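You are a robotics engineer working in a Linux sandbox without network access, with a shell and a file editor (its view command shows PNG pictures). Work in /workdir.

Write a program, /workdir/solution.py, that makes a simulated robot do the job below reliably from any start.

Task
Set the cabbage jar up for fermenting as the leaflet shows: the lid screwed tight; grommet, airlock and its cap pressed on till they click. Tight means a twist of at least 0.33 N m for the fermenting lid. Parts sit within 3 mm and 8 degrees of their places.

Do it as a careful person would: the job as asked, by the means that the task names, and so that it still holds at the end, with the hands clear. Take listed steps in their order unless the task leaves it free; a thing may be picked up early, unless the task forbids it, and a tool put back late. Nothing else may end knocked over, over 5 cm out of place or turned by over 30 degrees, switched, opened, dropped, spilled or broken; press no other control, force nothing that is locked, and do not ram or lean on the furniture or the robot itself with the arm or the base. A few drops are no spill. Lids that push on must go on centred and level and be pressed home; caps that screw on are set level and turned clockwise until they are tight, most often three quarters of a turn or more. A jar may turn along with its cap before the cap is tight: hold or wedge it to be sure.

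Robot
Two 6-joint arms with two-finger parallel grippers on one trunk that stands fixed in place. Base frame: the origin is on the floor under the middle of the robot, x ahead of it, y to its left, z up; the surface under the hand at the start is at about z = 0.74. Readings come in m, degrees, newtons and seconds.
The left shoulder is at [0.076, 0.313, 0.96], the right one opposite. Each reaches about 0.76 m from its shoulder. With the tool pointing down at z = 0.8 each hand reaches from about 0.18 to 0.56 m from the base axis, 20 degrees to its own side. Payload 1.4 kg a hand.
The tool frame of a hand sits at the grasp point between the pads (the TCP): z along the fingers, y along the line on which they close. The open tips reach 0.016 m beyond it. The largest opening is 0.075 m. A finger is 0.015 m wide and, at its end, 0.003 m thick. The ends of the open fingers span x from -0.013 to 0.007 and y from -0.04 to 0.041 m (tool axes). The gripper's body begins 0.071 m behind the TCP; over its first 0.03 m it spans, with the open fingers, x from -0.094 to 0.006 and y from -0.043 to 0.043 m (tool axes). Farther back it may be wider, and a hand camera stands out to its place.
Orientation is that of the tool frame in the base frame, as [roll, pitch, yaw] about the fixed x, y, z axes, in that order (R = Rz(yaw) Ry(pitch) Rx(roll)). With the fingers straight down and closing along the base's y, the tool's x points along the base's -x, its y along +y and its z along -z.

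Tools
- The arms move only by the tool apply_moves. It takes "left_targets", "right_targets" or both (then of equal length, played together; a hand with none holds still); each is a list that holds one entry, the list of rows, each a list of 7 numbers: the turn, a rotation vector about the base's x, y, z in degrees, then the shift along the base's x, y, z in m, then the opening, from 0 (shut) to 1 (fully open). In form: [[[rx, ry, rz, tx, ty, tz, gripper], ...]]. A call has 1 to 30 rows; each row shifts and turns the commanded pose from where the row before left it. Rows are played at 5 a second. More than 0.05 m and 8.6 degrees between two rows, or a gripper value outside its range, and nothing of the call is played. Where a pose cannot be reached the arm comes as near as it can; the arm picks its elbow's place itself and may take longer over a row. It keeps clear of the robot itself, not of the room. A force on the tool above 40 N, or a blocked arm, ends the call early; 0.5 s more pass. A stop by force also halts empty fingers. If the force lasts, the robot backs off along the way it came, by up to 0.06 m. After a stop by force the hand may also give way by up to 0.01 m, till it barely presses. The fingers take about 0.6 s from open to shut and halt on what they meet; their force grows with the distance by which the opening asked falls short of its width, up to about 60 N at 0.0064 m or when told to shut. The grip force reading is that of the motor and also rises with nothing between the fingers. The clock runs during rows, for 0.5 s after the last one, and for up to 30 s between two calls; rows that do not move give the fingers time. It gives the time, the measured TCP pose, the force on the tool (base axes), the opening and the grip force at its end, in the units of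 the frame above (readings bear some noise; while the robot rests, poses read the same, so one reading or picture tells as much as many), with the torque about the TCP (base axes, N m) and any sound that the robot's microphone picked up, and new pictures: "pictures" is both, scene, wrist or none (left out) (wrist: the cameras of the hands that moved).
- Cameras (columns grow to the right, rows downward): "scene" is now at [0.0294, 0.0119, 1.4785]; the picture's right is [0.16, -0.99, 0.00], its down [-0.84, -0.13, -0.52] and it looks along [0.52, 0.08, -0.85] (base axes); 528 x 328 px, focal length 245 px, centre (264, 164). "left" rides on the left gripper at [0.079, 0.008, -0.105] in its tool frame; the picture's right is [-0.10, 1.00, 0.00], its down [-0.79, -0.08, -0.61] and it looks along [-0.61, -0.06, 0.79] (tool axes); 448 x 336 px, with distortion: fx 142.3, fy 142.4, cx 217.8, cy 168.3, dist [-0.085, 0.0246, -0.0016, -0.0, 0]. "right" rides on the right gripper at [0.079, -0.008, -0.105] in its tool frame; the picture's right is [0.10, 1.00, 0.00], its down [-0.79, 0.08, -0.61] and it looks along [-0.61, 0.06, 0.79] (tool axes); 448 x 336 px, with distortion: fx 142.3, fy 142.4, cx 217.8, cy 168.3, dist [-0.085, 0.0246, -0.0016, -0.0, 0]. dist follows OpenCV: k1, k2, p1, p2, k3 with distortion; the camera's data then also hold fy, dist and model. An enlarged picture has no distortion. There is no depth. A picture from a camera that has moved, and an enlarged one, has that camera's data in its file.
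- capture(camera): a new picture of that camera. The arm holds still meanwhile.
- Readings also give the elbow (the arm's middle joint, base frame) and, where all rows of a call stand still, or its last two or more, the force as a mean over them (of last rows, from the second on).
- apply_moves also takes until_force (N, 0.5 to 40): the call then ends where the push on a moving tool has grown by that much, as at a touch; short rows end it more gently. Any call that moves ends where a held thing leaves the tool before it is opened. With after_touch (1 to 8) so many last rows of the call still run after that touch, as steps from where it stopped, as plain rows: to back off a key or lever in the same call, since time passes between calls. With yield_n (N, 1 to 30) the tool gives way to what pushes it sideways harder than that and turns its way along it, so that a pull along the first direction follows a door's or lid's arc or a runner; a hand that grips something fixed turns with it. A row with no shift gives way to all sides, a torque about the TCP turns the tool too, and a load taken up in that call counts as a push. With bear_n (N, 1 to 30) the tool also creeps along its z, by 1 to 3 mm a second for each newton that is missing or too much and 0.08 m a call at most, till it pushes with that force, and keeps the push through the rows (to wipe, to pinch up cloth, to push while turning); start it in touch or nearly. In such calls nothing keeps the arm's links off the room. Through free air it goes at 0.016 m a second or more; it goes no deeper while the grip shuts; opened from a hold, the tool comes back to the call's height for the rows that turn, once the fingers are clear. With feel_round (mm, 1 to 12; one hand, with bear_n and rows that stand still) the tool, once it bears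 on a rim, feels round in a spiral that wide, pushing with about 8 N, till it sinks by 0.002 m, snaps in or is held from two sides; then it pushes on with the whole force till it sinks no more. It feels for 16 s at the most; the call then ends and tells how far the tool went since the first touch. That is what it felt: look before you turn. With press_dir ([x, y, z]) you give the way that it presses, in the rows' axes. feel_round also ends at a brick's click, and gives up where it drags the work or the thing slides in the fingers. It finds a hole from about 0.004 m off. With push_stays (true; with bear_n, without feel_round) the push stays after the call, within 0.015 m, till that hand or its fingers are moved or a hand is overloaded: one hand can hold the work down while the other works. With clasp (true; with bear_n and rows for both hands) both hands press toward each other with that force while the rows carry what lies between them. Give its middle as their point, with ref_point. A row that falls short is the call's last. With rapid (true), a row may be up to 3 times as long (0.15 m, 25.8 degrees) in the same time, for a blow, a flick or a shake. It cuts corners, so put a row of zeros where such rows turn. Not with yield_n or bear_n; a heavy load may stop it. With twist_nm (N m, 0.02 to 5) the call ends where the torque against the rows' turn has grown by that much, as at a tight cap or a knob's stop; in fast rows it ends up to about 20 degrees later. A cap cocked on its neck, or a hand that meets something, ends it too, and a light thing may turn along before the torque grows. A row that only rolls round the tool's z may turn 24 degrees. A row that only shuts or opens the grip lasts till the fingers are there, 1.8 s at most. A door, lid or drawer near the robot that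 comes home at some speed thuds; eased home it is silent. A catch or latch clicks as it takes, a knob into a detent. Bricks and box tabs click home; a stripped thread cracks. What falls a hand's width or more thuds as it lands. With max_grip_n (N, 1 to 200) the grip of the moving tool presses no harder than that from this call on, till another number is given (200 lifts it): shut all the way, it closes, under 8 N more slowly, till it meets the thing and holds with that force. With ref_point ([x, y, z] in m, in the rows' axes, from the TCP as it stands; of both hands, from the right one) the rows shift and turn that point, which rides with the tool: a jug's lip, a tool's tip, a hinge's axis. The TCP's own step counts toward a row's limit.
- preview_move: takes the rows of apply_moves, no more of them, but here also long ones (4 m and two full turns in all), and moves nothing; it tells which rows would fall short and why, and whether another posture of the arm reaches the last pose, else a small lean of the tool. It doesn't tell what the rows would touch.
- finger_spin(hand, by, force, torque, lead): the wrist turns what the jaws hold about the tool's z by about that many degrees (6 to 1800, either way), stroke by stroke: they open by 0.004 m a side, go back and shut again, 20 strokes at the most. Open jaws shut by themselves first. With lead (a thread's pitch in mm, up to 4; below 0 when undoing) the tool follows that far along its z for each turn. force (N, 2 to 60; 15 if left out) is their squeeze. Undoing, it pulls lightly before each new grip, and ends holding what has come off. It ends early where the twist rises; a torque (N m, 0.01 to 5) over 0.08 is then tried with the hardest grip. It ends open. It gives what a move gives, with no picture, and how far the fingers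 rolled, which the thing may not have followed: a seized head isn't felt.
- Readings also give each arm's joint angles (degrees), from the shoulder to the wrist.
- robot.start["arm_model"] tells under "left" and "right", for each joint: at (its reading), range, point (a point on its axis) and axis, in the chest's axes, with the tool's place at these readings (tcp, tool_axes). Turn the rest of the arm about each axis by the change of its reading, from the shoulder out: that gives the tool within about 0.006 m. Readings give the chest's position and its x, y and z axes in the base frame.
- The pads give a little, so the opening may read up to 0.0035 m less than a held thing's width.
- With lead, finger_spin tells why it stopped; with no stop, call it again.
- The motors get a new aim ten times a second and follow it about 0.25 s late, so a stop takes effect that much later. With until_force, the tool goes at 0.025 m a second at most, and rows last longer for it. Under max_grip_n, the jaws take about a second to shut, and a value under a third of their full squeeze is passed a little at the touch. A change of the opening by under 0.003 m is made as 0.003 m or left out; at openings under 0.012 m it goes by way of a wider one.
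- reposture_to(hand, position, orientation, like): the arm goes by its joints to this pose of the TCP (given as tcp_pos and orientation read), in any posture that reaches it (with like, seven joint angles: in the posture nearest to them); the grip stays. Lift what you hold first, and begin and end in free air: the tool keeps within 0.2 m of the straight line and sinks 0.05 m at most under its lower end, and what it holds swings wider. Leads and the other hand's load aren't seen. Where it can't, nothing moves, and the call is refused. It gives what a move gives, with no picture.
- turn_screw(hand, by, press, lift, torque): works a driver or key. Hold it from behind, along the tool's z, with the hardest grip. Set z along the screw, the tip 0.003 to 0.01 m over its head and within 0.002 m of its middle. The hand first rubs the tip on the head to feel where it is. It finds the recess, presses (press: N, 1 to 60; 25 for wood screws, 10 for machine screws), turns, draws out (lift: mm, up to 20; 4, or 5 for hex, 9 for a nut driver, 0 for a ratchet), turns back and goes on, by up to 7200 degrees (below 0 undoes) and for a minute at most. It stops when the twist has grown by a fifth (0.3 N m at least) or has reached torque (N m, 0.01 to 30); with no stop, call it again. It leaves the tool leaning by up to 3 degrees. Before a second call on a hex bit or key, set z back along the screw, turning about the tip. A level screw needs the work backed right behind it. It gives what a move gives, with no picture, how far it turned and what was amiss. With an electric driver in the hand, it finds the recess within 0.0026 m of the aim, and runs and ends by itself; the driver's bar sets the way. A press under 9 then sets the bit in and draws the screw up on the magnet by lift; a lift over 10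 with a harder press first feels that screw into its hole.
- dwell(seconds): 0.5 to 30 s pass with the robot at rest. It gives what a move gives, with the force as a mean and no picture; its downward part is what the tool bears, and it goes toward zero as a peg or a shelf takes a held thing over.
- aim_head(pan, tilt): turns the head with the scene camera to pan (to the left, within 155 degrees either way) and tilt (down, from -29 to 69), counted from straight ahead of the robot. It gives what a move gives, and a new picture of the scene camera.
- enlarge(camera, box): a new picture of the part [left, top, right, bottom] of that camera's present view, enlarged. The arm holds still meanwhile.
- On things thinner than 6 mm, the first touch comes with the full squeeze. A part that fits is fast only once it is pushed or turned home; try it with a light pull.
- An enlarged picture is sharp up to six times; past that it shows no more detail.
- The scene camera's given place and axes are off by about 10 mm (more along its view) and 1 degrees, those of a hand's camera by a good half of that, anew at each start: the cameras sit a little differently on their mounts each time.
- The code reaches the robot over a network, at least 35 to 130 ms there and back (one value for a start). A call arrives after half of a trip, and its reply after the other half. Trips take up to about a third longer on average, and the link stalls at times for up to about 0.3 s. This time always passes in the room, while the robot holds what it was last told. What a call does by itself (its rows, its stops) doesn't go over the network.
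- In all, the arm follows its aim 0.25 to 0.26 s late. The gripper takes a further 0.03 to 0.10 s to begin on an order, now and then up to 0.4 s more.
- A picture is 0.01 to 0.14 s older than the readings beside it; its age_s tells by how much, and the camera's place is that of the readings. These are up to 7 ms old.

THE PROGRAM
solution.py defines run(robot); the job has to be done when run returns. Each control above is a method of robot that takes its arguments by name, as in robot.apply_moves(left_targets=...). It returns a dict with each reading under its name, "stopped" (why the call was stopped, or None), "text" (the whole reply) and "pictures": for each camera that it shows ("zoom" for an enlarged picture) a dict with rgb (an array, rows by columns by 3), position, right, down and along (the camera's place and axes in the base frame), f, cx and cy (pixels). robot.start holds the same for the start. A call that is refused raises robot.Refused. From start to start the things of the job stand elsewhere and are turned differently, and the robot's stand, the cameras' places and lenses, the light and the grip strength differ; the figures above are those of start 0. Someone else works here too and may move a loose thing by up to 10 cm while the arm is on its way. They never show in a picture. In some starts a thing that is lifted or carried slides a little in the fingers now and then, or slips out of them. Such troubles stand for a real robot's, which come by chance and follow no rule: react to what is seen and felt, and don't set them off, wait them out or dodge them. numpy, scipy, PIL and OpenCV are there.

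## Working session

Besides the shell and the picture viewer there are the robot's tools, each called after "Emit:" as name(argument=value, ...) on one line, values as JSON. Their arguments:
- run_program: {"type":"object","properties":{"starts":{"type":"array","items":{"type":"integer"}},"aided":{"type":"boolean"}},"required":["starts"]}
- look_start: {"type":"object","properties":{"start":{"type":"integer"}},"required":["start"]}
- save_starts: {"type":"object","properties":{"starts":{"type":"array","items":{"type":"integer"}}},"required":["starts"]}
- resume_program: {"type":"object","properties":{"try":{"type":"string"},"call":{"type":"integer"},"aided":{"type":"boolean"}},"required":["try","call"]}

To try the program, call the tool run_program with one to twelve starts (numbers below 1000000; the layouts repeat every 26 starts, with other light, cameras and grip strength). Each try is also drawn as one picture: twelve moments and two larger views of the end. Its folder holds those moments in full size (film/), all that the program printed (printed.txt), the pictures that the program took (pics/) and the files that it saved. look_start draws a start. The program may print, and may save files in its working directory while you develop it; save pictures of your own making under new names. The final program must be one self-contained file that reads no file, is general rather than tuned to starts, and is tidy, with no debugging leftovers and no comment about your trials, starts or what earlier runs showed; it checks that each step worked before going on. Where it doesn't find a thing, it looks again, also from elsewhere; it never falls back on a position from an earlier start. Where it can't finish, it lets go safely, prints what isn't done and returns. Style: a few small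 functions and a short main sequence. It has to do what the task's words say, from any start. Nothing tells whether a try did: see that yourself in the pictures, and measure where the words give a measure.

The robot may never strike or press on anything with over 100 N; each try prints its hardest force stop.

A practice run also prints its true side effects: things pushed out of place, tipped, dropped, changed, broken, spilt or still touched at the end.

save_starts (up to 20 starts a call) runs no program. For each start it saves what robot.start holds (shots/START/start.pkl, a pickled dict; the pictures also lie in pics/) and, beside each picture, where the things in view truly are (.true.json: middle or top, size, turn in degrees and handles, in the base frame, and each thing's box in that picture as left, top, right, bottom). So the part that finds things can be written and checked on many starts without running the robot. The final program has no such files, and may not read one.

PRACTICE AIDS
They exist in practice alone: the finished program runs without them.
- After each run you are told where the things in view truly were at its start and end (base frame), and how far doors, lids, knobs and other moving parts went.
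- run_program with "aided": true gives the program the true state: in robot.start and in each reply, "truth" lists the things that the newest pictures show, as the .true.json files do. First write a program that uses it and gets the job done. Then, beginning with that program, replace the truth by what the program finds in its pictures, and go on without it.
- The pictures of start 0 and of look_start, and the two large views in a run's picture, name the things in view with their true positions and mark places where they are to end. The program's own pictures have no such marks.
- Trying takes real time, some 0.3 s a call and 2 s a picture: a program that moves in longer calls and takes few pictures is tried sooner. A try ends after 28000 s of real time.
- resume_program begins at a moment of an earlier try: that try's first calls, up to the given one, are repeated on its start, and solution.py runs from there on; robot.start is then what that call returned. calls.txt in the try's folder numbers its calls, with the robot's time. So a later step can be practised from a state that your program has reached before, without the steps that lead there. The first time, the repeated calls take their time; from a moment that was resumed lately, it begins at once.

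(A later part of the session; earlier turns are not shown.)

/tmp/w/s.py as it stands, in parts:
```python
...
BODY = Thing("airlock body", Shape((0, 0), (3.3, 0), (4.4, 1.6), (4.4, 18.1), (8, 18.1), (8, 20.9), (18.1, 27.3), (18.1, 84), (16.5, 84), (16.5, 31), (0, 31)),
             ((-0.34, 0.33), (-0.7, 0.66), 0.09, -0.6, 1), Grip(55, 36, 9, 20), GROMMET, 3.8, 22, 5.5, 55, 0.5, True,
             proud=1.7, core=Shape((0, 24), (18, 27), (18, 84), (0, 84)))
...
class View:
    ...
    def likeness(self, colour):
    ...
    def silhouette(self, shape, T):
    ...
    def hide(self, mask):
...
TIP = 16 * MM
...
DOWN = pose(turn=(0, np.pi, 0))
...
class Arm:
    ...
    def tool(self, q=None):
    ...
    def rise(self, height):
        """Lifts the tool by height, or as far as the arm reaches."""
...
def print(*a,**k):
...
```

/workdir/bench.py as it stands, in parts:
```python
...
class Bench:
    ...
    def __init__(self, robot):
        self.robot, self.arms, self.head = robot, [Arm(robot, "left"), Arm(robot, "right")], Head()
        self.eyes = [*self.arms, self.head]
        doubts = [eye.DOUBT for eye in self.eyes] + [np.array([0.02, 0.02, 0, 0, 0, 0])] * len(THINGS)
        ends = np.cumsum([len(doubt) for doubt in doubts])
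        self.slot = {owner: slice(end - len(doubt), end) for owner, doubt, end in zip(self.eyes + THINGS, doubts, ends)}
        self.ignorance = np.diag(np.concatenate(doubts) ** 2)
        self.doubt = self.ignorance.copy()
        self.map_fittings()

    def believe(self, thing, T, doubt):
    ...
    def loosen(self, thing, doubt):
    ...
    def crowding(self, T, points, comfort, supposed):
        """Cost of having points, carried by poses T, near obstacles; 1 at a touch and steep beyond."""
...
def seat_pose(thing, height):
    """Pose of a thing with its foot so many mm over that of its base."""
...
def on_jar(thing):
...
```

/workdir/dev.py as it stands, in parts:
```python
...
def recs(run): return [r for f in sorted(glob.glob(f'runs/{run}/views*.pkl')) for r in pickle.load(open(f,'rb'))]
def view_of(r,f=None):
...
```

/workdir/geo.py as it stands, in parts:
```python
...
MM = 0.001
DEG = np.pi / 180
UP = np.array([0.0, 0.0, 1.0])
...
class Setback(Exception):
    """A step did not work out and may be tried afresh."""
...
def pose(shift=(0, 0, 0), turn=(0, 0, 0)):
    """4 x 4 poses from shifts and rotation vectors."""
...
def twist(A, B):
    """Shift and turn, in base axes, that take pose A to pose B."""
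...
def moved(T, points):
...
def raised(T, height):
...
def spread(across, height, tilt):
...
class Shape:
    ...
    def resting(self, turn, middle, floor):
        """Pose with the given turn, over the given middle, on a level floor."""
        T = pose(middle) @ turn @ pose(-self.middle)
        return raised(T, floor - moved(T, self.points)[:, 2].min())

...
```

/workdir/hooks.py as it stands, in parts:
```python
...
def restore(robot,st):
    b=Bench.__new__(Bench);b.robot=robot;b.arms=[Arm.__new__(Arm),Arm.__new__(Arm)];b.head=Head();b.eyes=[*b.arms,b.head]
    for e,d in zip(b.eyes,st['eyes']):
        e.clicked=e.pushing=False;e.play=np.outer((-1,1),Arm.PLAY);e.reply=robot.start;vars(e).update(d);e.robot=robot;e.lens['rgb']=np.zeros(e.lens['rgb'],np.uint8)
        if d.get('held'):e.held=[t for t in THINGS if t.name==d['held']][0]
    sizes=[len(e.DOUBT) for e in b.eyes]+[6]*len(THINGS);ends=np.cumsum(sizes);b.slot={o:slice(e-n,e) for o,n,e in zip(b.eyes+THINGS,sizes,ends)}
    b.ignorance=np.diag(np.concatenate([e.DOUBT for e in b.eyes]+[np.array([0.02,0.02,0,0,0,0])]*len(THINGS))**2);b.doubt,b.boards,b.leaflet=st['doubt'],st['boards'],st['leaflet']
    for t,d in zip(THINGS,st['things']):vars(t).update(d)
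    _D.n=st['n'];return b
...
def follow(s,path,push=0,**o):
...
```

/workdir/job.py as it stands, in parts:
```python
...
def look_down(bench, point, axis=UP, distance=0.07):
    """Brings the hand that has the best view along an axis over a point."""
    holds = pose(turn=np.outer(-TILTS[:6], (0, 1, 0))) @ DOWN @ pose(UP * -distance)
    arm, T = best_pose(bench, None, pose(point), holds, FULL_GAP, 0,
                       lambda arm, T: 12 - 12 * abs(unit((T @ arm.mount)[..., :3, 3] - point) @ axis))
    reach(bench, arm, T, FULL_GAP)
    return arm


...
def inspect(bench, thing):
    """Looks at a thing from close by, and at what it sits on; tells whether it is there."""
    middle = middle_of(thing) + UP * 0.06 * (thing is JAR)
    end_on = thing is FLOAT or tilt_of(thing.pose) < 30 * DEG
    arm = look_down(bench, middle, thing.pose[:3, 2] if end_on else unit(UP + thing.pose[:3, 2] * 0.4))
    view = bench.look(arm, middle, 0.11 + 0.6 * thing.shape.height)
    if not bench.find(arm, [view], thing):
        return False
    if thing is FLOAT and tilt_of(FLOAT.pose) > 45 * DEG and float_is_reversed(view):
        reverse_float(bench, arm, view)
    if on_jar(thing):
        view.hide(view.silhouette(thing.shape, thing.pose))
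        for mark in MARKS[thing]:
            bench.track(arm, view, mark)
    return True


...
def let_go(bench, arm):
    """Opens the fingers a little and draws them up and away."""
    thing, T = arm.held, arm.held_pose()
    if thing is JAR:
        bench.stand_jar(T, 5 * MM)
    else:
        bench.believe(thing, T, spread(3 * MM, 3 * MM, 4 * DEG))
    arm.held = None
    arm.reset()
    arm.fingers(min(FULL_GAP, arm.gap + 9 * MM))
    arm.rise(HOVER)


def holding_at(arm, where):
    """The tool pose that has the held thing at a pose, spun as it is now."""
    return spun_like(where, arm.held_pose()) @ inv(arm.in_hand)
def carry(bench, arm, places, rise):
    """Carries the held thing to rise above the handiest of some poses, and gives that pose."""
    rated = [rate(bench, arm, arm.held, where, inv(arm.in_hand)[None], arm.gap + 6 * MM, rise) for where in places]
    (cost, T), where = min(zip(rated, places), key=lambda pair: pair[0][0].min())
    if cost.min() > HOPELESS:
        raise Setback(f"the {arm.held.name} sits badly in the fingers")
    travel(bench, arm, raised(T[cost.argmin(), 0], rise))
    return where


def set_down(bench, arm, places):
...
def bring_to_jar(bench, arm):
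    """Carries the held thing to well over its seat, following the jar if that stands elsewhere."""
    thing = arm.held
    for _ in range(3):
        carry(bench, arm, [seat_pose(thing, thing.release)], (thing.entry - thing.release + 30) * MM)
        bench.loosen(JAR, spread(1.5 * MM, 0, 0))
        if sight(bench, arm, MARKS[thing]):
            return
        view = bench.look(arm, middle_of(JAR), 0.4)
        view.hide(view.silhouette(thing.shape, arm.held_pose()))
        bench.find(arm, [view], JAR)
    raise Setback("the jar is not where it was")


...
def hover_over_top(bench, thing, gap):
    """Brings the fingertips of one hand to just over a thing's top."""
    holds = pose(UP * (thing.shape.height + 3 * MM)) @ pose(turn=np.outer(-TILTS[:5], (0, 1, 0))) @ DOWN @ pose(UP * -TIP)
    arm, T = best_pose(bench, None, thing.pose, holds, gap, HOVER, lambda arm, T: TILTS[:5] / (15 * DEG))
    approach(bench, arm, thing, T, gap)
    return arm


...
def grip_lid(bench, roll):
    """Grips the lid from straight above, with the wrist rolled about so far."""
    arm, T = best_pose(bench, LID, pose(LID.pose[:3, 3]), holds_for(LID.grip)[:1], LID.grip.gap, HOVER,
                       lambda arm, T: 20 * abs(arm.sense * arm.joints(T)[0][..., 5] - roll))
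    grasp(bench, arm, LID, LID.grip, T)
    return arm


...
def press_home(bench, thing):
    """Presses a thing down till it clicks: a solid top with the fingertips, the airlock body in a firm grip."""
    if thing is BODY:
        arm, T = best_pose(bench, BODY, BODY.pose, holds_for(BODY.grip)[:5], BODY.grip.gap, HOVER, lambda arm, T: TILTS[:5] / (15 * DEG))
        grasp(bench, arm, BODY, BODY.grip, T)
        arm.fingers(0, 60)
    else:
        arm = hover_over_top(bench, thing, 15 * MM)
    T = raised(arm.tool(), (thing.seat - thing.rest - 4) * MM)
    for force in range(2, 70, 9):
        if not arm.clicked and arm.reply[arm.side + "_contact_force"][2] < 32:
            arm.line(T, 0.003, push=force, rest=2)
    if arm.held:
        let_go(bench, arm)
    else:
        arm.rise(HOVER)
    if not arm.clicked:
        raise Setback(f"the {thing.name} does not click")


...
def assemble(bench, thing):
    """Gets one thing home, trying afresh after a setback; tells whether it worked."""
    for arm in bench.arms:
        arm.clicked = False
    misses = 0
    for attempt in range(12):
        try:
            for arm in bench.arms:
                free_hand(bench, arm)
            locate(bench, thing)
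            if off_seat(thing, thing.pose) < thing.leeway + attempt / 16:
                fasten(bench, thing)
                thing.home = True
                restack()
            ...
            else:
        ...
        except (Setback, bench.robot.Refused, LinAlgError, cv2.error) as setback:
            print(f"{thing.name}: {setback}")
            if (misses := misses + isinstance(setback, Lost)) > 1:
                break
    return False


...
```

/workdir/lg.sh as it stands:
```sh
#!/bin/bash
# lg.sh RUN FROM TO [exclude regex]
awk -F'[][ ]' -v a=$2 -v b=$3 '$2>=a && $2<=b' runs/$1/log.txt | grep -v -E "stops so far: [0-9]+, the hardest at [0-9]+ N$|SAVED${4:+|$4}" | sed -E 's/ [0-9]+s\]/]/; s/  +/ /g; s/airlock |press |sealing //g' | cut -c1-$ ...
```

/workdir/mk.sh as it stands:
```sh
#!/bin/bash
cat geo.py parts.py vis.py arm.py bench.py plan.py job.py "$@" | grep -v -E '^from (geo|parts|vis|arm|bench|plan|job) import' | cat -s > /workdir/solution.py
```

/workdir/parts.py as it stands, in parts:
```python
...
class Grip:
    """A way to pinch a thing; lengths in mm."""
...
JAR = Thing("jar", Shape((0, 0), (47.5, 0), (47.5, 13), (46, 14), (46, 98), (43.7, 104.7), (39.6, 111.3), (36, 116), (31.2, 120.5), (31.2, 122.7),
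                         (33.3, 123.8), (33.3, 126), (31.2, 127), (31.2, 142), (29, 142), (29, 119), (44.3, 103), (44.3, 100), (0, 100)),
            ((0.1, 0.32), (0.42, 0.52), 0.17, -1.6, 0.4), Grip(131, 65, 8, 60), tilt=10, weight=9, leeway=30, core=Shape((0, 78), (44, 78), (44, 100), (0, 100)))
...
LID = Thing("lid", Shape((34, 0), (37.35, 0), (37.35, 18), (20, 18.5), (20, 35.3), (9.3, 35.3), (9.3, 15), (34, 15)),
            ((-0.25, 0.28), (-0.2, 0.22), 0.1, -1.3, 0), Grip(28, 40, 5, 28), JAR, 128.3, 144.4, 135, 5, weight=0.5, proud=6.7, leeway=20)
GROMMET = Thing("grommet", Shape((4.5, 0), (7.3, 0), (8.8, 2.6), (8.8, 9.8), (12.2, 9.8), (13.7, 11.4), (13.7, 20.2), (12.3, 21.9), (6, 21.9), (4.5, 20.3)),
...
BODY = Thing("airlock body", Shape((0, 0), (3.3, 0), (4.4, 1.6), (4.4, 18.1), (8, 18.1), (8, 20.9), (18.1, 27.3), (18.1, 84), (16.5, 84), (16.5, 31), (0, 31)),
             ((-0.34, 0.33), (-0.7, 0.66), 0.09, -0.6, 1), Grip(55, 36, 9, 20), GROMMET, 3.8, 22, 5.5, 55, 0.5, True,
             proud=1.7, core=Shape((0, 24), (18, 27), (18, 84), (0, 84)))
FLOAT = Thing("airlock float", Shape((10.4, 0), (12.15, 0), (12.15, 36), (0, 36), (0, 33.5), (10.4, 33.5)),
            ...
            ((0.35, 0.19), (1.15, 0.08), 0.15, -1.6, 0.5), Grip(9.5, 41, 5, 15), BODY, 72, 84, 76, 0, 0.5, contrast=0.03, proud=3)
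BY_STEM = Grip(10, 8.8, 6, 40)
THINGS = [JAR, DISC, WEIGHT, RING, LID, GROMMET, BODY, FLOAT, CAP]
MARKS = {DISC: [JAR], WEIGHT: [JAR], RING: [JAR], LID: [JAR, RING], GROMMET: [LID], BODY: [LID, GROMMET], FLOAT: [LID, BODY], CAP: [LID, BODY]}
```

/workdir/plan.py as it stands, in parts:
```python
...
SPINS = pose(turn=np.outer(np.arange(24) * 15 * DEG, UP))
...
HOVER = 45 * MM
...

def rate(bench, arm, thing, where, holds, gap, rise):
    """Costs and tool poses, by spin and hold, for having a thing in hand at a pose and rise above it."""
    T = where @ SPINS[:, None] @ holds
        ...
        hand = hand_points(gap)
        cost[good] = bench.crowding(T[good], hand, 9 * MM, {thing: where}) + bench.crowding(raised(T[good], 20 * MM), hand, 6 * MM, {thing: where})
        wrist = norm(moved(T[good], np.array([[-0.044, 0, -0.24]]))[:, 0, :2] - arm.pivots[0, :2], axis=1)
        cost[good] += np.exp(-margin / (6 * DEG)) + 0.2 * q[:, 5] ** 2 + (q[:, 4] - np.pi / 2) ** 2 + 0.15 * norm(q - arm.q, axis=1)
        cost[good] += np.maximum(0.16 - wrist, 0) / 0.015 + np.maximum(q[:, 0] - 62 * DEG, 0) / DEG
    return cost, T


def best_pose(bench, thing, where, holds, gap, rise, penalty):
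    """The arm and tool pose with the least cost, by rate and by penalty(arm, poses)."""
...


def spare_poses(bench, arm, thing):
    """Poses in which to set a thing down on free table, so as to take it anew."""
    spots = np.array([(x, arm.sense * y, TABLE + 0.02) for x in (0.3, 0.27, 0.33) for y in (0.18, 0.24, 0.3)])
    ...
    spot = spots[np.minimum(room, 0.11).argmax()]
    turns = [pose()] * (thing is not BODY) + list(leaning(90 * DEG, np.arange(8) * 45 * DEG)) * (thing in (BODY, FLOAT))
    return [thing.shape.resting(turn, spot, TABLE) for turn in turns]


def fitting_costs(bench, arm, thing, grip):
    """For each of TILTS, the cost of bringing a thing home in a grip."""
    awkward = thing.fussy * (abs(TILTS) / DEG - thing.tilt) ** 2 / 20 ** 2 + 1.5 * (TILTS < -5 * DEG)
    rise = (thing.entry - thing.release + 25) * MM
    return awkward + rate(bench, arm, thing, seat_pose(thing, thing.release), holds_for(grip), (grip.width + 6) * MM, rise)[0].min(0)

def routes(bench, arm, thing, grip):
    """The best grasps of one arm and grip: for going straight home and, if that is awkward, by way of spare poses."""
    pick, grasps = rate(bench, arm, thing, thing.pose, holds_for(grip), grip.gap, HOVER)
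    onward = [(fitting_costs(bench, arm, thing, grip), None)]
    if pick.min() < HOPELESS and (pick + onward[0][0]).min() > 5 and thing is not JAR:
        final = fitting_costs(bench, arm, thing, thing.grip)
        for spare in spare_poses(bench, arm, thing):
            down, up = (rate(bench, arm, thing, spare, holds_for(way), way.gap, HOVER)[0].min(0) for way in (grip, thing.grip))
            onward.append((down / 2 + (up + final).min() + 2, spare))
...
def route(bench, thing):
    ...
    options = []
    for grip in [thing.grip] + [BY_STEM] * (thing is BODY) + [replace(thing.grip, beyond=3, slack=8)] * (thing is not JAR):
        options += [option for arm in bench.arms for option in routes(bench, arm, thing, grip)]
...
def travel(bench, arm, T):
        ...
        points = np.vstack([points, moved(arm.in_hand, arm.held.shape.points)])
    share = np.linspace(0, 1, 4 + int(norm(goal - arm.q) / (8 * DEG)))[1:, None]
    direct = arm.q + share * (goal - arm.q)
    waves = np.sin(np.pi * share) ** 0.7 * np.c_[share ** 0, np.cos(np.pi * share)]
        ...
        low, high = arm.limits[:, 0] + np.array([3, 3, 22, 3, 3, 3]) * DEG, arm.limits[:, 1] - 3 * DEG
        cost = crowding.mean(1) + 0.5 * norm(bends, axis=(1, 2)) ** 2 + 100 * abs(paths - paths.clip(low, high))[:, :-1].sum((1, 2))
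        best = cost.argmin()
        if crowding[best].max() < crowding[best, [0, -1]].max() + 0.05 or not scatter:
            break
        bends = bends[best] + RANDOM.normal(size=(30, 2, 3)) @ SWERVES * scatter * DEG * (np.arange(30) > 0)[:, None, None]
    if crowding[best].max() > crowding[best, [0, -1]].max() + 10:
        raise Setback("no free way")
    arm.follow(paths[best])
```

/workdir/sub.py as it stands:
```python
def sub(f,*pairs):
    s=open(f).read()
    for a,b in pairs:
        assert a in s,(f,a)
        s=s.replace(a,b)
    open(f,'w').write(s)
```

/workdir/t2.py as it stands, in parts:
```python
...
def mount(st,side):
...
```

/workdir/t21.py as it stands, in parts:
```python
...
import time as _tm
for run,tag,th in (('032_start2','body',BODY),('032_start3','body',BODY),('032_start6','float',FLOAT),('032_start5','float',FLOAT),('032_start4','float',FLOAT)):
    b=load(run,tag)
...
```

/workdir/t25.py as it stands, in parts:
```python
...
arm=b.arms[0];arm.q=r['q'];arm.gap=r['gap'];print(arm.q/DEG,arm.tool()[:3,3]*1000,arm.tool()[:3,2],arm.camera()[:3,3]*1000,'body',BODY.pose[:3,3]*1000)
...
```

View /workdir/pics/a.png

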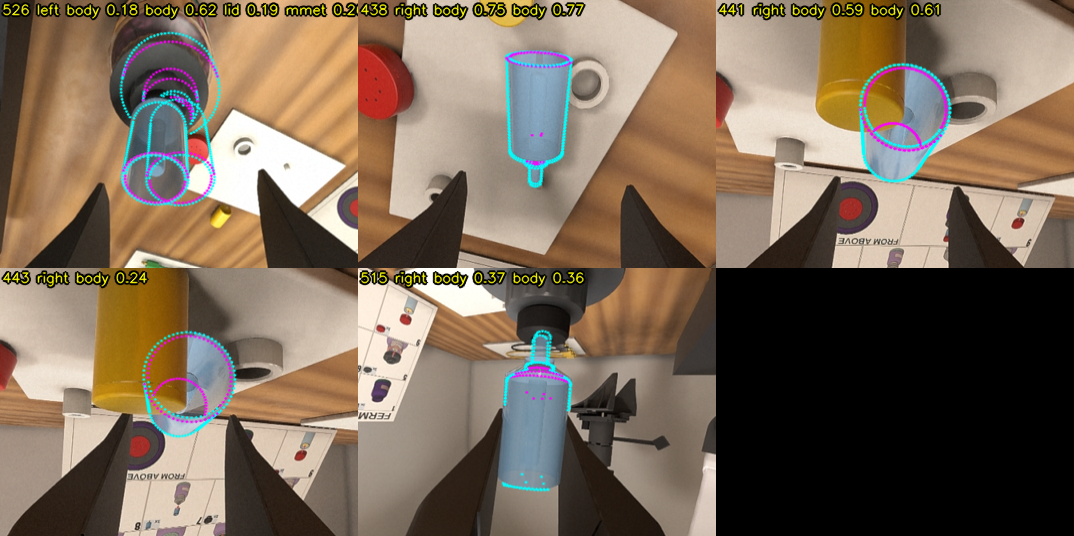

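```bash
cd /workdir && W=170 ./lg.sh 034_start8 470 516 "see scene|see right (lid|grommet)" | tail -12; cat > t26.py <<'EOF'
from dev import *
import sys
for run in sorted(glob.glob('runs/034*')):
    out=[]
    for r in recs(run[5:]):
        if r['held']!='airlock body' or len(r['fits'])<2:continue
        f=max(r['fits'][:2],key=lambda f:f['q'])
        if f['name']!='airlock body':continue
        v=view_of(r,f);m=(cv2.erode(v.silhouette(BODY.core,f['pose']),np.ones((9,9)))>0)&(v.hidden==0)
        out.append((f['q'],r['n'],np.median(v.colours[m],0),v.likeness(BODY.colour)[m].mean()))
    print(run[5:],*['%.2f@%d %s %.2f'%o for o in sorted(out,key=lambda o:o[0])[:2]])
EOF
python t26.py; W=170 ./lg.sh 034_start7 410 470 "see scene|see right (lid|grommet)"|head -24
```

```text
[489] see right body q 0.78 step 1.1 err [-7.0 0.7 -0.9] tilt 89.9/90
[489] route body right tilt 60 grip 55 9 q [ -5.7 45.3 107.7 50.7 72.1 33.8] spare None 4.8s
[493] see right body q 0.77 step 0.8 err [-7.8 0.2 -1.0] tilt 90.0/90
[495] see right body q 0.78 step 0.1 err [-7.8 0.3 -0.9] tilt 90.0/90
[497] grasp right body gap 34.6
[499] sight body q 0.77 0.77 moved [-0.6 -1.0 0.6] 1.0 deg tilt 90.4
[502] sight body q 0.78 0.77 0.81 0.91 moved [-0.1 0.0 0.4] 0.0 deg tilt 1.5 off [-2.4 -1.2 45.5] TRUE rel [-2.0 -2.0] foot 201 tilt 2
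[506] sight body q 0.78 0.77 0.81 0.93 moved [-0.3 0.1 0.4] 0.7 deg tilt 3.5 off [-0.5 2.3 36.3] TRUE rel [-3.0 -1.0] foot 191 tilt 2
[509] sight body q 0.78 0.77 0.60 0.85 moved [ 0.5 -0.1 -0.9] 1.2 deg tilt 0.7 off [-0.5 -0.6 27.8] TRUE rel [-1.0 -2.0] foot 182 tilt 0
[514] push 0 f [-0.1, 0.2, -0.4] t [0.02, 0.0, -0.05] z 225.7 q5 -6 gap 34.6
[515] sight body q 0.37 0.36 moved [-9.1 0.6 8.4] 14.0 deg tilt 12.6
[515] !! body: the body goes in askew
034_start12 0.49@452 [-0.39  0.42  1.32] 0.13 0.76@454 [-0.46  0.45  0.03] 0.98
034_start14 0.59@561 [-0.38  0.36 -0.36] 0.99 0.64@564 [-0.37  0.36 -0.28] 0.99
034_start2 0.33@496 [-0.43  0.44  1.29] 0.05 0.75@480 [-0.47  0.47  0.25] 1.00
034_start3 0.76@587 [-0.35  0.4   0.06] 0.77 0.85@584 [-0.42  0.44  0.07] 0.96
034_start4
034_start6 0.79@454 [-0.44  0.4   0.44] 1.00 0.80@467 [-0.44  0.4   0.54] 1.00
034_start7 0.31@425 [-0.43  0.41  1.33] 0.01 0.68@496 [-0.44  0.41  1.17] 0.45
034_start8 0.37@515 [-0.43  0.42  1.32] 0.04 0.77@499 [-0.45  0.45  0.25] 1.00
[410] grasp right body gap 35.4
[412] sight body q 0.81 0.82 moved [ 0.5 0.6 -0.0] 0.7 deg tilt 89.3
[414] sight body q 0.80 0.80 0.83 0.93 moved [-0.5 -0.2 1.2] 0.5 deg tilt 0.7 off [ 1.8 -1.9 57.1] TRUE rel [ 1.0 -2.0] foot 213 tilt 1
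[418] sight body q 0.83 0.83 0.80 0.95 moved [-0.1 0.1 0.1] 0.0 deg tilt 2.4 off [ 2.6 1.5 34.2] TRUE rel [ 1.0 -1.0] foot 189 tilt 2
[421] sight body q 0.84 0.85 0.78 0.96 moved [ 0.0 -0.0 -0.0] 0.0 deg tilt 1.2 off [ 0.6 0.5 28.7] TRUE rel [-1.0 -2.0] foot 183 tilt 1
[424] push 0 f [0.8, 0.7, 0.2] t [0.02, 0.01, -0.05] z 225.4 q5 0 gap 35.4
[425] !! body: the body has slipped
[430] push 2 f [-0.7, 0.0, 2.7] t [-0.03, 0.0, -0.01] z 21.9 q5 10 gap 35.4
[445] see right body q 0.87 step 2.0 err [-10.3 -5.8 0.1] tilt 89.6/90
[445] route body right tilt 60 grip 55 9 q [10.1 54.4 88.6 63.6 80.9 7.2] spare None 3.8s
[448] see right body q 0.87 step 2.3 err [-11.6 -4.1 0.2] tilt 89.6/90
[450] see right body q 0.90 step 0.3 err [-11.8 -4.3 0.2] tilt 89.6/90
[455] grasp right body gap 35.0
[456] MOVED body [0.32, -0.223, 0.758] [0.354, -0.217, 0.758]
[456] >> apply_moves stopped in row 8 (right hand): the held thing left the tool; the commanded pose is now the measured one
[457] !! body: stopped in row 8 (right hand): the held thing left the tool; the commanded pose is now the measured one
```

```bash
cd /workdir && cat > e3.py <<'EOF'
from sub import sub
sub('parts.py',('(-0.7, 0.66), 0.09, -0.6, 1)','(-0.6, 0.55), 0.09, -0.6, 2)'),('proud=1.7, core','proud=1.7, leeway=20, core'))
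sub('plan.py',
('''    share = np.linspace(0, 1, 4 + int(norm(goal - arm.q) / (8 * DEG)))[1:, None]
''','''    share = np.linspace(0, 1, 4 + int(norm(goal - arm.q) / (7 * DEG)))[:, None]
    share = (share - 0.1 * np.sin(2 * np.pi * share)).clip(0, 1)
'''),
('''cost = crowding.mean(1) + 0.5 * norm(bends, axis=(1, 2)) ** 2 + 100 * abs(paths - paths.clip(low, high))[:, :-1].sum((1, 2))
        best = cost.argmin()
        if crowding[best].max() < crowding[best, [0, -1]].max() + 0.05 or not scatter:
            break
''','''excess = crowding.max(1) - crowding[:, [0, -1]].max(1)
        cost = crowding.mean(1) + excess + 0.5 * norm(bends, axis=(1, 2)) ** 2 + 100 * abs(paths - paths.clip(low, high)).sum((1, 2))
        best = cost.argmin()
        if excess[best] < 0.05 or not scatter:
            break
'''),
('''    if crowding[best].max() > crowding[best, [0, -1]].max() + 10:
        raise Setback("no free way")
    arm.follow(paths[best])''','''    if excess[best] > 0.7:
        raise Setback("no free way")
    arm.follow(paths[best, 1:])'''),
('''np.maximum(q[:, 0] - 62 * DEG, 0) / DEG
''','''np.maximum(q[:, 0] - 62 * DEG, 0) / DEG
        for mishap in bench.mishaps:
            cost[good] += 1.5 * np.exp(-norm(twist(mishap, T[good]) / np.repeat([0.1, 30 * DEG], 3), axis=1) ** 2)
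'''),
('''    onward = [(fitting_costs(bench, arm, thing, grip), None)]
''','''    line_of_sight = np.linspace(arm.mount[:3, 3], UP * TIP, 8)[:-2]
    pick += np.minimum(3 * bench.crowding(raised(grasps, 10 * MM), line_of_sight, 20 * MM, {thing: None}), 6)
    onward = [(fitting_costs(bench, arm, thing, grip), None)]
'''))
sub('bench.py',('''        self.doubt = self.ignorance.copy()
''','''        self.doubt = self.ignorance.copy()
        self.mishaps = []  # tool poses at which the present step has gone wrong
'''))
sub('job.py',
('''        view.hide(view.silhouette(thing.shape, thing.pose))
        for mark in MARKS[thing]:''','''        view.hide(view.silhouette(thing.shape, thing.pose))
        bench.loosen(JAR, spread(3 * MM, 0, 0))
        for mark in MARKS[thing]:'''),
('bench.loosen(JAR, spread(1.5 * MM, 0, 0))','bench.loosen(JAR, spread(3 * MM, 0, 0))'),
('''    misses = 0
''','''    misses, bench.mishaps = 0, []
'''),
('''            print(f"{thing.name}: {setback}")
''','''            print(f"{thing.name}: {setback}")
            bench.mishaps += [arm.tool() for arm in bench.arms]
'''),
('rated = [rate(bench, arm, arm.held, where, inv(arm.in_hand)[None], arm.gap + 6 * MM, rise) for where in places]',
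 'rated = [rate(bench, arm, {arm.held: None}, where, inv(arm.in_hand)[None], arm.gap + 6 * MM, rise) for where in places]'),
('''        arm.rise(HOVER)
        return set_down(bench, arm, spare_poses(bench, arm, thing) + [thing.pose] * (not on_jar(thing)))
''','''        arm.rise(HOVER)
        with suppress(Setback):
            return set_down(bench, arm, spare_poses(bench, arm, thing) + [thing.pose] * (not on_jar(thing)))
        return set_down(bench, arm, spare_poses(bench, arm, thing, SPINS @ DOWN @ arm.in_hand))
'''),
('best_pose(bench, None, pose(point)','best_pose(bench, pose(point)'),('best_pose(bench, None, thing.pose','best_pose(bench, thing.pose'),
('best_pose(bench, LID, pose(','best_pose(bench, pose('),('best_pose(bench, BODY, BODY.pose','best_pose(bench, BODY.pose'))
sub('plan.py',('''def rate(bench, arm, thing, where, holds, gap, rise):
    """Costs and tool poses, by spin and hold, for having a thing in hand at a pose and rise above it."""''',
'''def rate(bench, arm, supposed, where, holds, gap, rise):
    """Costs and tool poses, by spin and hold, for having the hand at a thing in a pose and rise above it."""'''),
('hand, 9 * MM, {thing: where}) + bench.crowding(raised(T[good], 20 * MM), hand, 6 * MM, {thing: where})','hand, 9 * MM, supposed) + bench.crowding(raised(T[good], 20 * MM), hand, 6 * MM, supposed)'),
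('def best_pose(bench, thing, where,','def best_pose(bench, where,'),('rate(bench, arm, thing, where, holds, gap, rise)\n        cost = cost','rate(bench, arm, {}, where, holds, gap, rise)\n        cost = cost'),
('''    rise = (thing.entry - thing.release + 25) * MM
    return awkward + rate(bench, arm, thing, seat_pose(thing, thing.release), holds_for''','''    seat, rise = seat_pose(thing, thing.release), (thing.entry - thing.release + 25) * MM
    return awkward + rate(bench, arm, {thing: seat}, seat, holds_for'''),
('rate(bench, arm, thing, thing.pose,','rate(bench, arm, {}, thing.pose,'),('rate(bench, arm, thing, spare,','rate(bench, arm, {thing: spare}, spare,'),
('''def spare_poses(bench, arm, thing):
    """Poses in which to set a thing down on free table, so as to take it anew."""''','''def spare_poses(bench, arm, thing, turns=None):
    """Poses in which to set a thing down on free table, turned as given or else so that it rests."""'''),
('''    turns = [pose()] * (thing is not BODY)''','''    if turns is None:
        turns = [pose()] * (thing is not BODY)'''))
sub('geo.py',('''        T = pose(middle) @ turn @ pose(-self.middle)
''','''        T = pose(middle - moved(turn, self.middle[None])[0]) @ turn
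'''))
EOF
python e3.py; ./mk.sh hooks.py; python t25.py | head -8; for s in 3:540:560 3:680:692 4:80:92 6:345:365; do IFS=: read a b c <<< $s; echo "== $a"; W=150 ./lg.sh 034_start$a $b $c "see scene|see right (lid|jar)"; done; python show.py 4 0.6 034_start14:243-248 034_start4:86-91
```

```text
[55.9 23.2 67.6 75.6 91.8 -2.8] [ 263.5   -2.6 1008.7] [ 0.1 -0.1 -1.0] [ 219.1   81.7 1103.5] body [267.7  -9.4 899.3]
[55.9 23.2 67.6 75.6 91.8 -2.8] [ 263.5   -2.6 1008.7] 21 [-5.0 37.0 16.0]
[55.1 22.0 67.5 77.0 91.8 -2.9] [ 264.0    5.5 1016.3] 24 [ -5.0 -37.0  16.0]
[54.4 20.9 67.3 78.3 91.8 -2.9] [ 264.1   13.7 1023.7] 28 [ -5.0 -37.0  16.0]
[53.4 20.0 67.5 79.2 91.8 -2.9] [ 266.0   21.5 1028.4] 32 [ -5.0 -37.0  16.0]
[52.4 19.1 67.7 80.0 91.8 -3.0] [ 267.6   29.3 1033.0] 37 [ -5.0 -37.0  16.0]
[51.1 18.0 68.1 80.8 91.8 -3.0] [ 270.1   38.6 1037.2] 41 [ -5.0 -37.0  16.0]
[49.8 17.0 68.5 81.5 91.8 -3.1] [ 272.2   47.9 1041.3] 48 [ -5.0 -37.0  16.0]
== 3
[546] see right body q 0.84 step 8.7 err [-4.3 -3.0 0.0] tilt 88.3/90
[546] route body left tilt 120 grip 10 6 q [ 31.6 67.9 59.5 7.0 74.8 -65.7] spare [ 0.7 -0.7 0.0] 9.3s
[551] see left body q 0.84 step 1.8 err [-5.1 -2.0 -0.1] tilt 88.6/90
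[553] see left body q 0.84 step 1.2 err [-5.9 -1.4 -0.0] tilt 88.5/90
[558] MOVED body [0.62, -0.073, 0.76] [0.62, -0.081, 0.761]
[558] grasp left body gap 0.0
[558] !! body: the fingers missed the body
== 3
[687] see right cap q 0.90 step 18.4 err [-8.3 -1.4 -1.6] tilt 27.1/16
[687] route cap right tilt 40 grip 9.5 5 q [ 32.5 35.0 110.4 31.4 72.7 -111.7] spare None 1.5s
[691] see right cap q 0.80 step 2.4 err [-9.1 -0.5 -0.7] tilt 20.0/16
[691] grasp right cap gap 54.5
[691] !! cap: a pose is out of reach
== 4
[87] MOVED disc [0.447, 0.175, 0.768] [0.501, 0.187, 0.768]
[88] see left disc q 0.94 step 61.4 err [ 0.5 2.7 -0.2] tilt 0.6/0
[88] route disc left tilt 16 grip 33 6 q [14.0 45.4 84.7 34.5 89.7 -2.1] spare None 1.1s
[89] MOVED disc [0.506, 0.188, 0.768] [0.534, 0.194, 0.768]
[91] see left disc q 0.92 step 27.4 err [-0.8 3.6 0.0] tilt 1.0/0
[91] grasp left disc gap 55.0
[91] !! disc: the disc is not where it was
== 6
[345] sight grommet q 0.65 0.70 moved [-4.0 0.2 5.3] 0.6 deg tilt 1.3
[347] sight grommet q 0.68 0.67 0.66 moved [ 0.1 -0.1 0.1] 0.1 deg tilt 1.0 off [ 0.0 2.6 73.2] TRUE rel [-2.0 1.0] foot 204 tilt 2
[353] sight grommet q 0.80 0.78 0.76 moved [ 2.2 -0.3 -3.1] 0.1 deg tilt 2.3 off [-4.1 -0.3 49.9] TRUE rel [-5.0 -1.0] foot 179 tilt 3
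[356] sight grommet q 0.79 0.80 0.77 moved [ 1.3 -0.3 -1.7] 0.9 deg tilt 0.5 off [-0.3 -1.1 41.5] TRUE rel [ 0.0 -1.0] foot 169 tilt 1
[358] push 0 f [-0.9, -1.2, 4.5] t [0.01, -0.02, -0.02] z 192.5 q5 13 gap 27.2
[361] sight grommet q 0.83 0.83 moved [-0.7 0.1 0.7] 0.8 deg tilt 2.8
[362] push 0 f [-1.4, -2.2, 4.0] t [-0.01, 0.0, -0.03] z 192.1 q5 14 gap 27.2
[362] !! grommet: the grommet does not go in
5
```

View /workdir/pics/a.png

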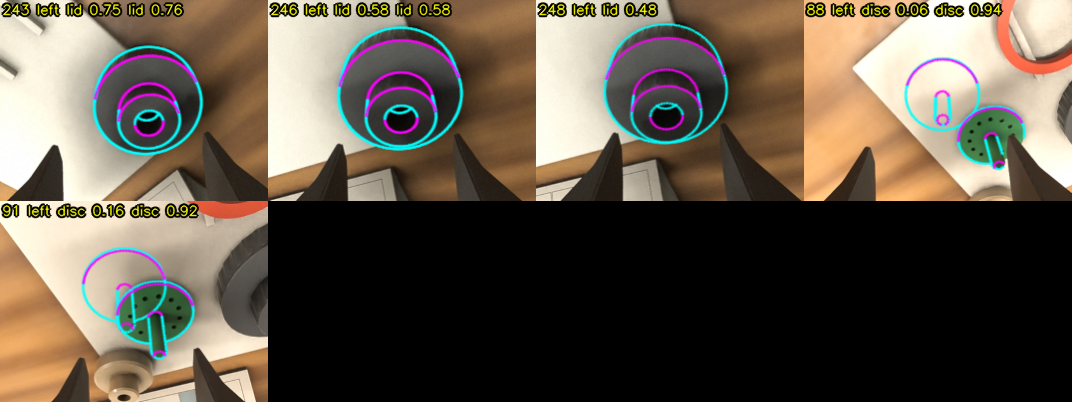

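```bash
cd /workdir && for s in 2 3 4 6 7 8 12; do echo "== $s"; awk '/## grommet/{p=1} /## airlock body/{p=0} p' runs/034_start$s/log.txt | grep -E "sight|push 0|>>|let go|seated" | grep -v "so far" | awk '/push 0/&&!f{print prev; f=1} f{print} /seated/{f=0} {prev=$0}' | sed -E 's/ [0-9]+s\]/]/; s/  +/ /g; s/ t \[[^]]*\]//; s/q( [0-9.]+)+ moved \[[^]]*\]//; s/grommet //; s/ q5.*//; s/apply_moves //' | cut -c1-105; done; sed -n '358,361p' runs/034_start6/calls.txt | cut -c1-200
```

```text
== 2
[393] sight  0.3 deg tilt 1.2 off [ 0.2 1.0 40.3] TRUE rel [0.0 3.0] foot 167 tilt 2
[394] push 0 f [-0.8, -2.8, 5.9] z 193.1
[395] >> stopped in row 5 (right hand): it sank and bears again, or is held from two sides; the commanded
[397] sight  0.2 deg tilt 1.9
[398] push 0 f [-0.3, -0.6, 2.6] z 185.0
[398] let go [-0.6 -1.0 27.6] TRUE rel [0.0 1.0] foot 156 tilt 2
[406] seated 0.8 [-0.8 -0.0 28.4] tilt 0.4 TRUE rel [0.0 0.0] foot 155 tilt 0
== 3
[508] sight  0.1 deg tilt 1.2 off [ 0.4 1.1 39.5] TRUE rel [0.0 1.0] foot 168 tilt 2
[509] push 0 f [-0.3, -0.7, -0.3] z 183.6
[510] sight  0.3 deg tilt 1.2
[511] push 0 f [-0.7, -1.0, 0.6] z 182.0
[511] let go [-1.6 -0.4 26.1] TRUE rel [0.0 0.0] foot 155 tilt 1
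[519] seated 0.9 [-0.7 -0.6 27.9] tilt 0.5 TRUE rel [0.0 0.0] foot 155 tilt 0
== 4
[396] sight  0.8 deg tilt 0.7 off [ 0.9 -0.0 41.7] TRUE rel [1.0 2.0] foot 168 tilt 1
[402] push 0 f [-1.1, -3.0, 7.6] z 193.8
[405] sight  0.5 deg tilt 2.1
[406] push 0 f [0.4, -1.2, 3.7] z 185.7
[406] let go [-1.9 -1.9 27.9] TRUE rel [0.0 0.0] foot 156 tilt 3
[414] seated 0.7 [-0.6 -0.5 28.0] tilt 0.2 TRUE rel [0.0 0.0] foot 155 tilt 0
== 6
[356] sight  0.9 deg tilt 0.5 off [-0.3 -1.1 41.5] TRUE rel [ 0.0 -1.0] foot 169 tilt 1
[358] push 0 f [-0.9, -1.2, 4.5] z 192.5
[361] sight  0.8 deg tilt 2.8
[362] push 0 f [-1.4, -2.2, 4.0] z 192.1
[390] >> stopped in row 3 (right hand): the held thing left the tool; the commanded pose is now the measu
[393] sight  0.3 deg tilt 0.7
[395] sight  1.0 deg tilt 0.9 off [ 0.9 -1.6 61.4] TRUE rel [-1.0 -4.0] foot 193 tilt 1
[398] sight  0.6 deg tilt 1.5 off [-0.2 -3.1 51.7] TRUE rel [ 0.0 -2.0] foot 179 tilt 2
[401] sight  0.3 deg tilt 1.1 off [ 0.7 0.7 40.7] TRUE rel [1.0 2.0] foot 168 tilt 2
[402] push 0 f [-0.6, -1.1, 0.5] z 185.4
[403] sight  0.9 deg tilt 1.8
[404] push 0 f [0.0, -0.9, 0.7] z 185.2
[404] let go [-0.7 -2.5 28.6] TRUE rel [0.0 0.0] foot 156 tilt 1
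[412] seated 0.9 [-0.7 -0.6 28.2] tilt 0.2 TRUE rel [0.0 0.0] foot 155 tilt 0
== 7
[362] sight  0.5 deg tilt 1.8 off [ 1.9 -1.1 41.8] TRUE rel [ 2.0 -2.0] foot 168 tilt 3
[365] push 0 f [-0.6, 0.0, 2.3] z 183.9
[366] sight  0.5 deg tilt 1.1
[367] push 0 f [-0.5, 0.4, 2.1] z 183.9
[367] let go [ 1.2 1.3 28.0] TRUE rel [0.0 0.0] foot 155 tilt 1
[376] seated 0.8 [ 0.2 -0.7 28.0] tilt 0.7 TRUE rel [0.0 0.0] foot 155 tilt 0
== 8
[423] sight  0.5 deg tilt 0.4 off [-0.3 -0.2 41.8] TRUE rel [0.0 1.0] foot 170 tilt 1
[425] push 0 f [-0.5, -1.8, 2.8] z 184.3
[426] sight  0.3 deg tilt 1.8
[427] push 0 f [-0.8, -0.8, 2.3] z 184.2
[427] let go [-1.2 -1.4 27.2] TRUE rel [0.0 0.0] foot 155 tilt 1
[435] seated 1.1 [-0.7 -0.9 28.1] tilt 0.6 TRUE rel [0.0 0.0] foot 155 tilt 0
== 12
[402] sight  0.4 deg tilt 1.1 off [ 1.0 -0.0 39.6] TRUE rel [1.0 0.0] foot 168 tilt 1
[406] push 0 f [-0.5, -0.9, 1.2] z 188.0
[407] sight  0.9 deg tilt 0.9
[408] push 0 f [0.5, -1.1, 0.1] z 185.7
[408] let go [-2.0 0.2 28.0] TRUE rel [0.0 0.0] foot 157 tilt 0
[416] seated 1.1 [ 0.9 -0.5 28.1] tilt 0.7 TRUE rel [1.0 0.0] foot 155 tilt 0
358 649.9 s apply_moves
359 666.7 s apply_moves
360 667.5 s reposture_to
361 667.7 s enlarge
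```

```bash
cd /workdir && cat > e4.py <<'EOF'
from sub import sub
sub('parts.py',('BY_STEM = Grip(10, 8.8, 6, 40)','BY_STEM = Grip(6, 8.8, 8, 40)'),('JAR, 128.3, 144.4, 135, 5, weight','JAR, 128.3, 144.4, 135, 5, contrast=0.013, weight'))
sub('plan.py',('[thing.grip] + [BY_STEM] * (thing is BODY) + [replace(thing.grip, beyond=3, slack=8)] * (thing is not JAR)','[thing.grip] + [replace(thing.grip, beyond=4, slack=8)] * (thing is not JAR) + [BY_STEM] * (thing is BODY)'))
sub('hooks.py',("b.doubt,b.boards,b.leaflet=","b.mishaps=[];b.doubt,b.boards,b.leaflet="))
EOF
python e4.py; sed -i "s/,('032_start4','float',FLOAT))/,('034_start4','body',BODY))/" t21.py; python t21.py; ./mk.sh hooks.py && python -c "import solution"; rm -f log.txt lags.txt
```

```text
032_start2 mid [ 632.7 -188.0  757.7] axis [ 9.4 -3.4 -0.1]
   55 9 cost 104.8 right tilt 90 z [ 3.3  9.1 -2.5] None 1s
   6 8 cost 5.9 right tilt 120 z [ 4.6 -1.6 -8.7] [1.0 0.0 0.0] 4s
   55 3 cost 25.2 right tilt 105 z [ 4.0  3.7 -8.4] [0.7 0.7 0.0] 4s
032_start3 mid [610.8 -67.8 759.9] axis [-0.8 -9.9  0.7]
   55 9 cost 28.4 right tilt 75 z [ 2.4  1.7 -9.5] None 1s
   6 8 cost 6.3 left tilt 120 z [ 3.7 -5.8 -7.2] [ 0.7 -0.7  0.0] 7s
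   55 3 cost 5.9 right tilt 75 z [ 2.4  1.7 -9.5] None 6s
032_start6 mid [ 396.2 -165.5  752.6] axis [-3.3 -9.4  0.3]
   31 4 cost 6.5 right tilt -45 z [ 2.6  6.4 -7.3] [0.0 0.0 1.0] 6s
   31 3 cost 6.8 right tilt -45 z [ 2.6  6.4 -7.3] [0.0 0.0 1.0] 5s
032_start5 mid [620.7 -79.8 759.3] axis [8.7 0.1 4.9]
   31 4 cost 15.7 right tilt 105 z [ 7.0 -0.1 -7.1] [-0.7  0.7  0.0] 3s
   31 3 cost 15.9 right tilt 90 z [ 4.7  2.5 -8.4] [-0.7  0.7  0.0] 4s
034_start4 mid [ 475.2 -108.0  767.0] axis [-9.4 -3.3 -0.2]
   55 9 cost 5.3 right tilt -90 z [-0.6  2.4 -9.7] [0.0 1.0 0.0] 6s
   6 8 cost 4.7 right tilt -75 z [ 2.7  0.8 -9.6] [0.0 1.0 0.0] 5s
   55 3 cost 5.0 right tilt -90 z [-0.6  2.4 -9.7] [0.0 1.0 0.0] 6s
```

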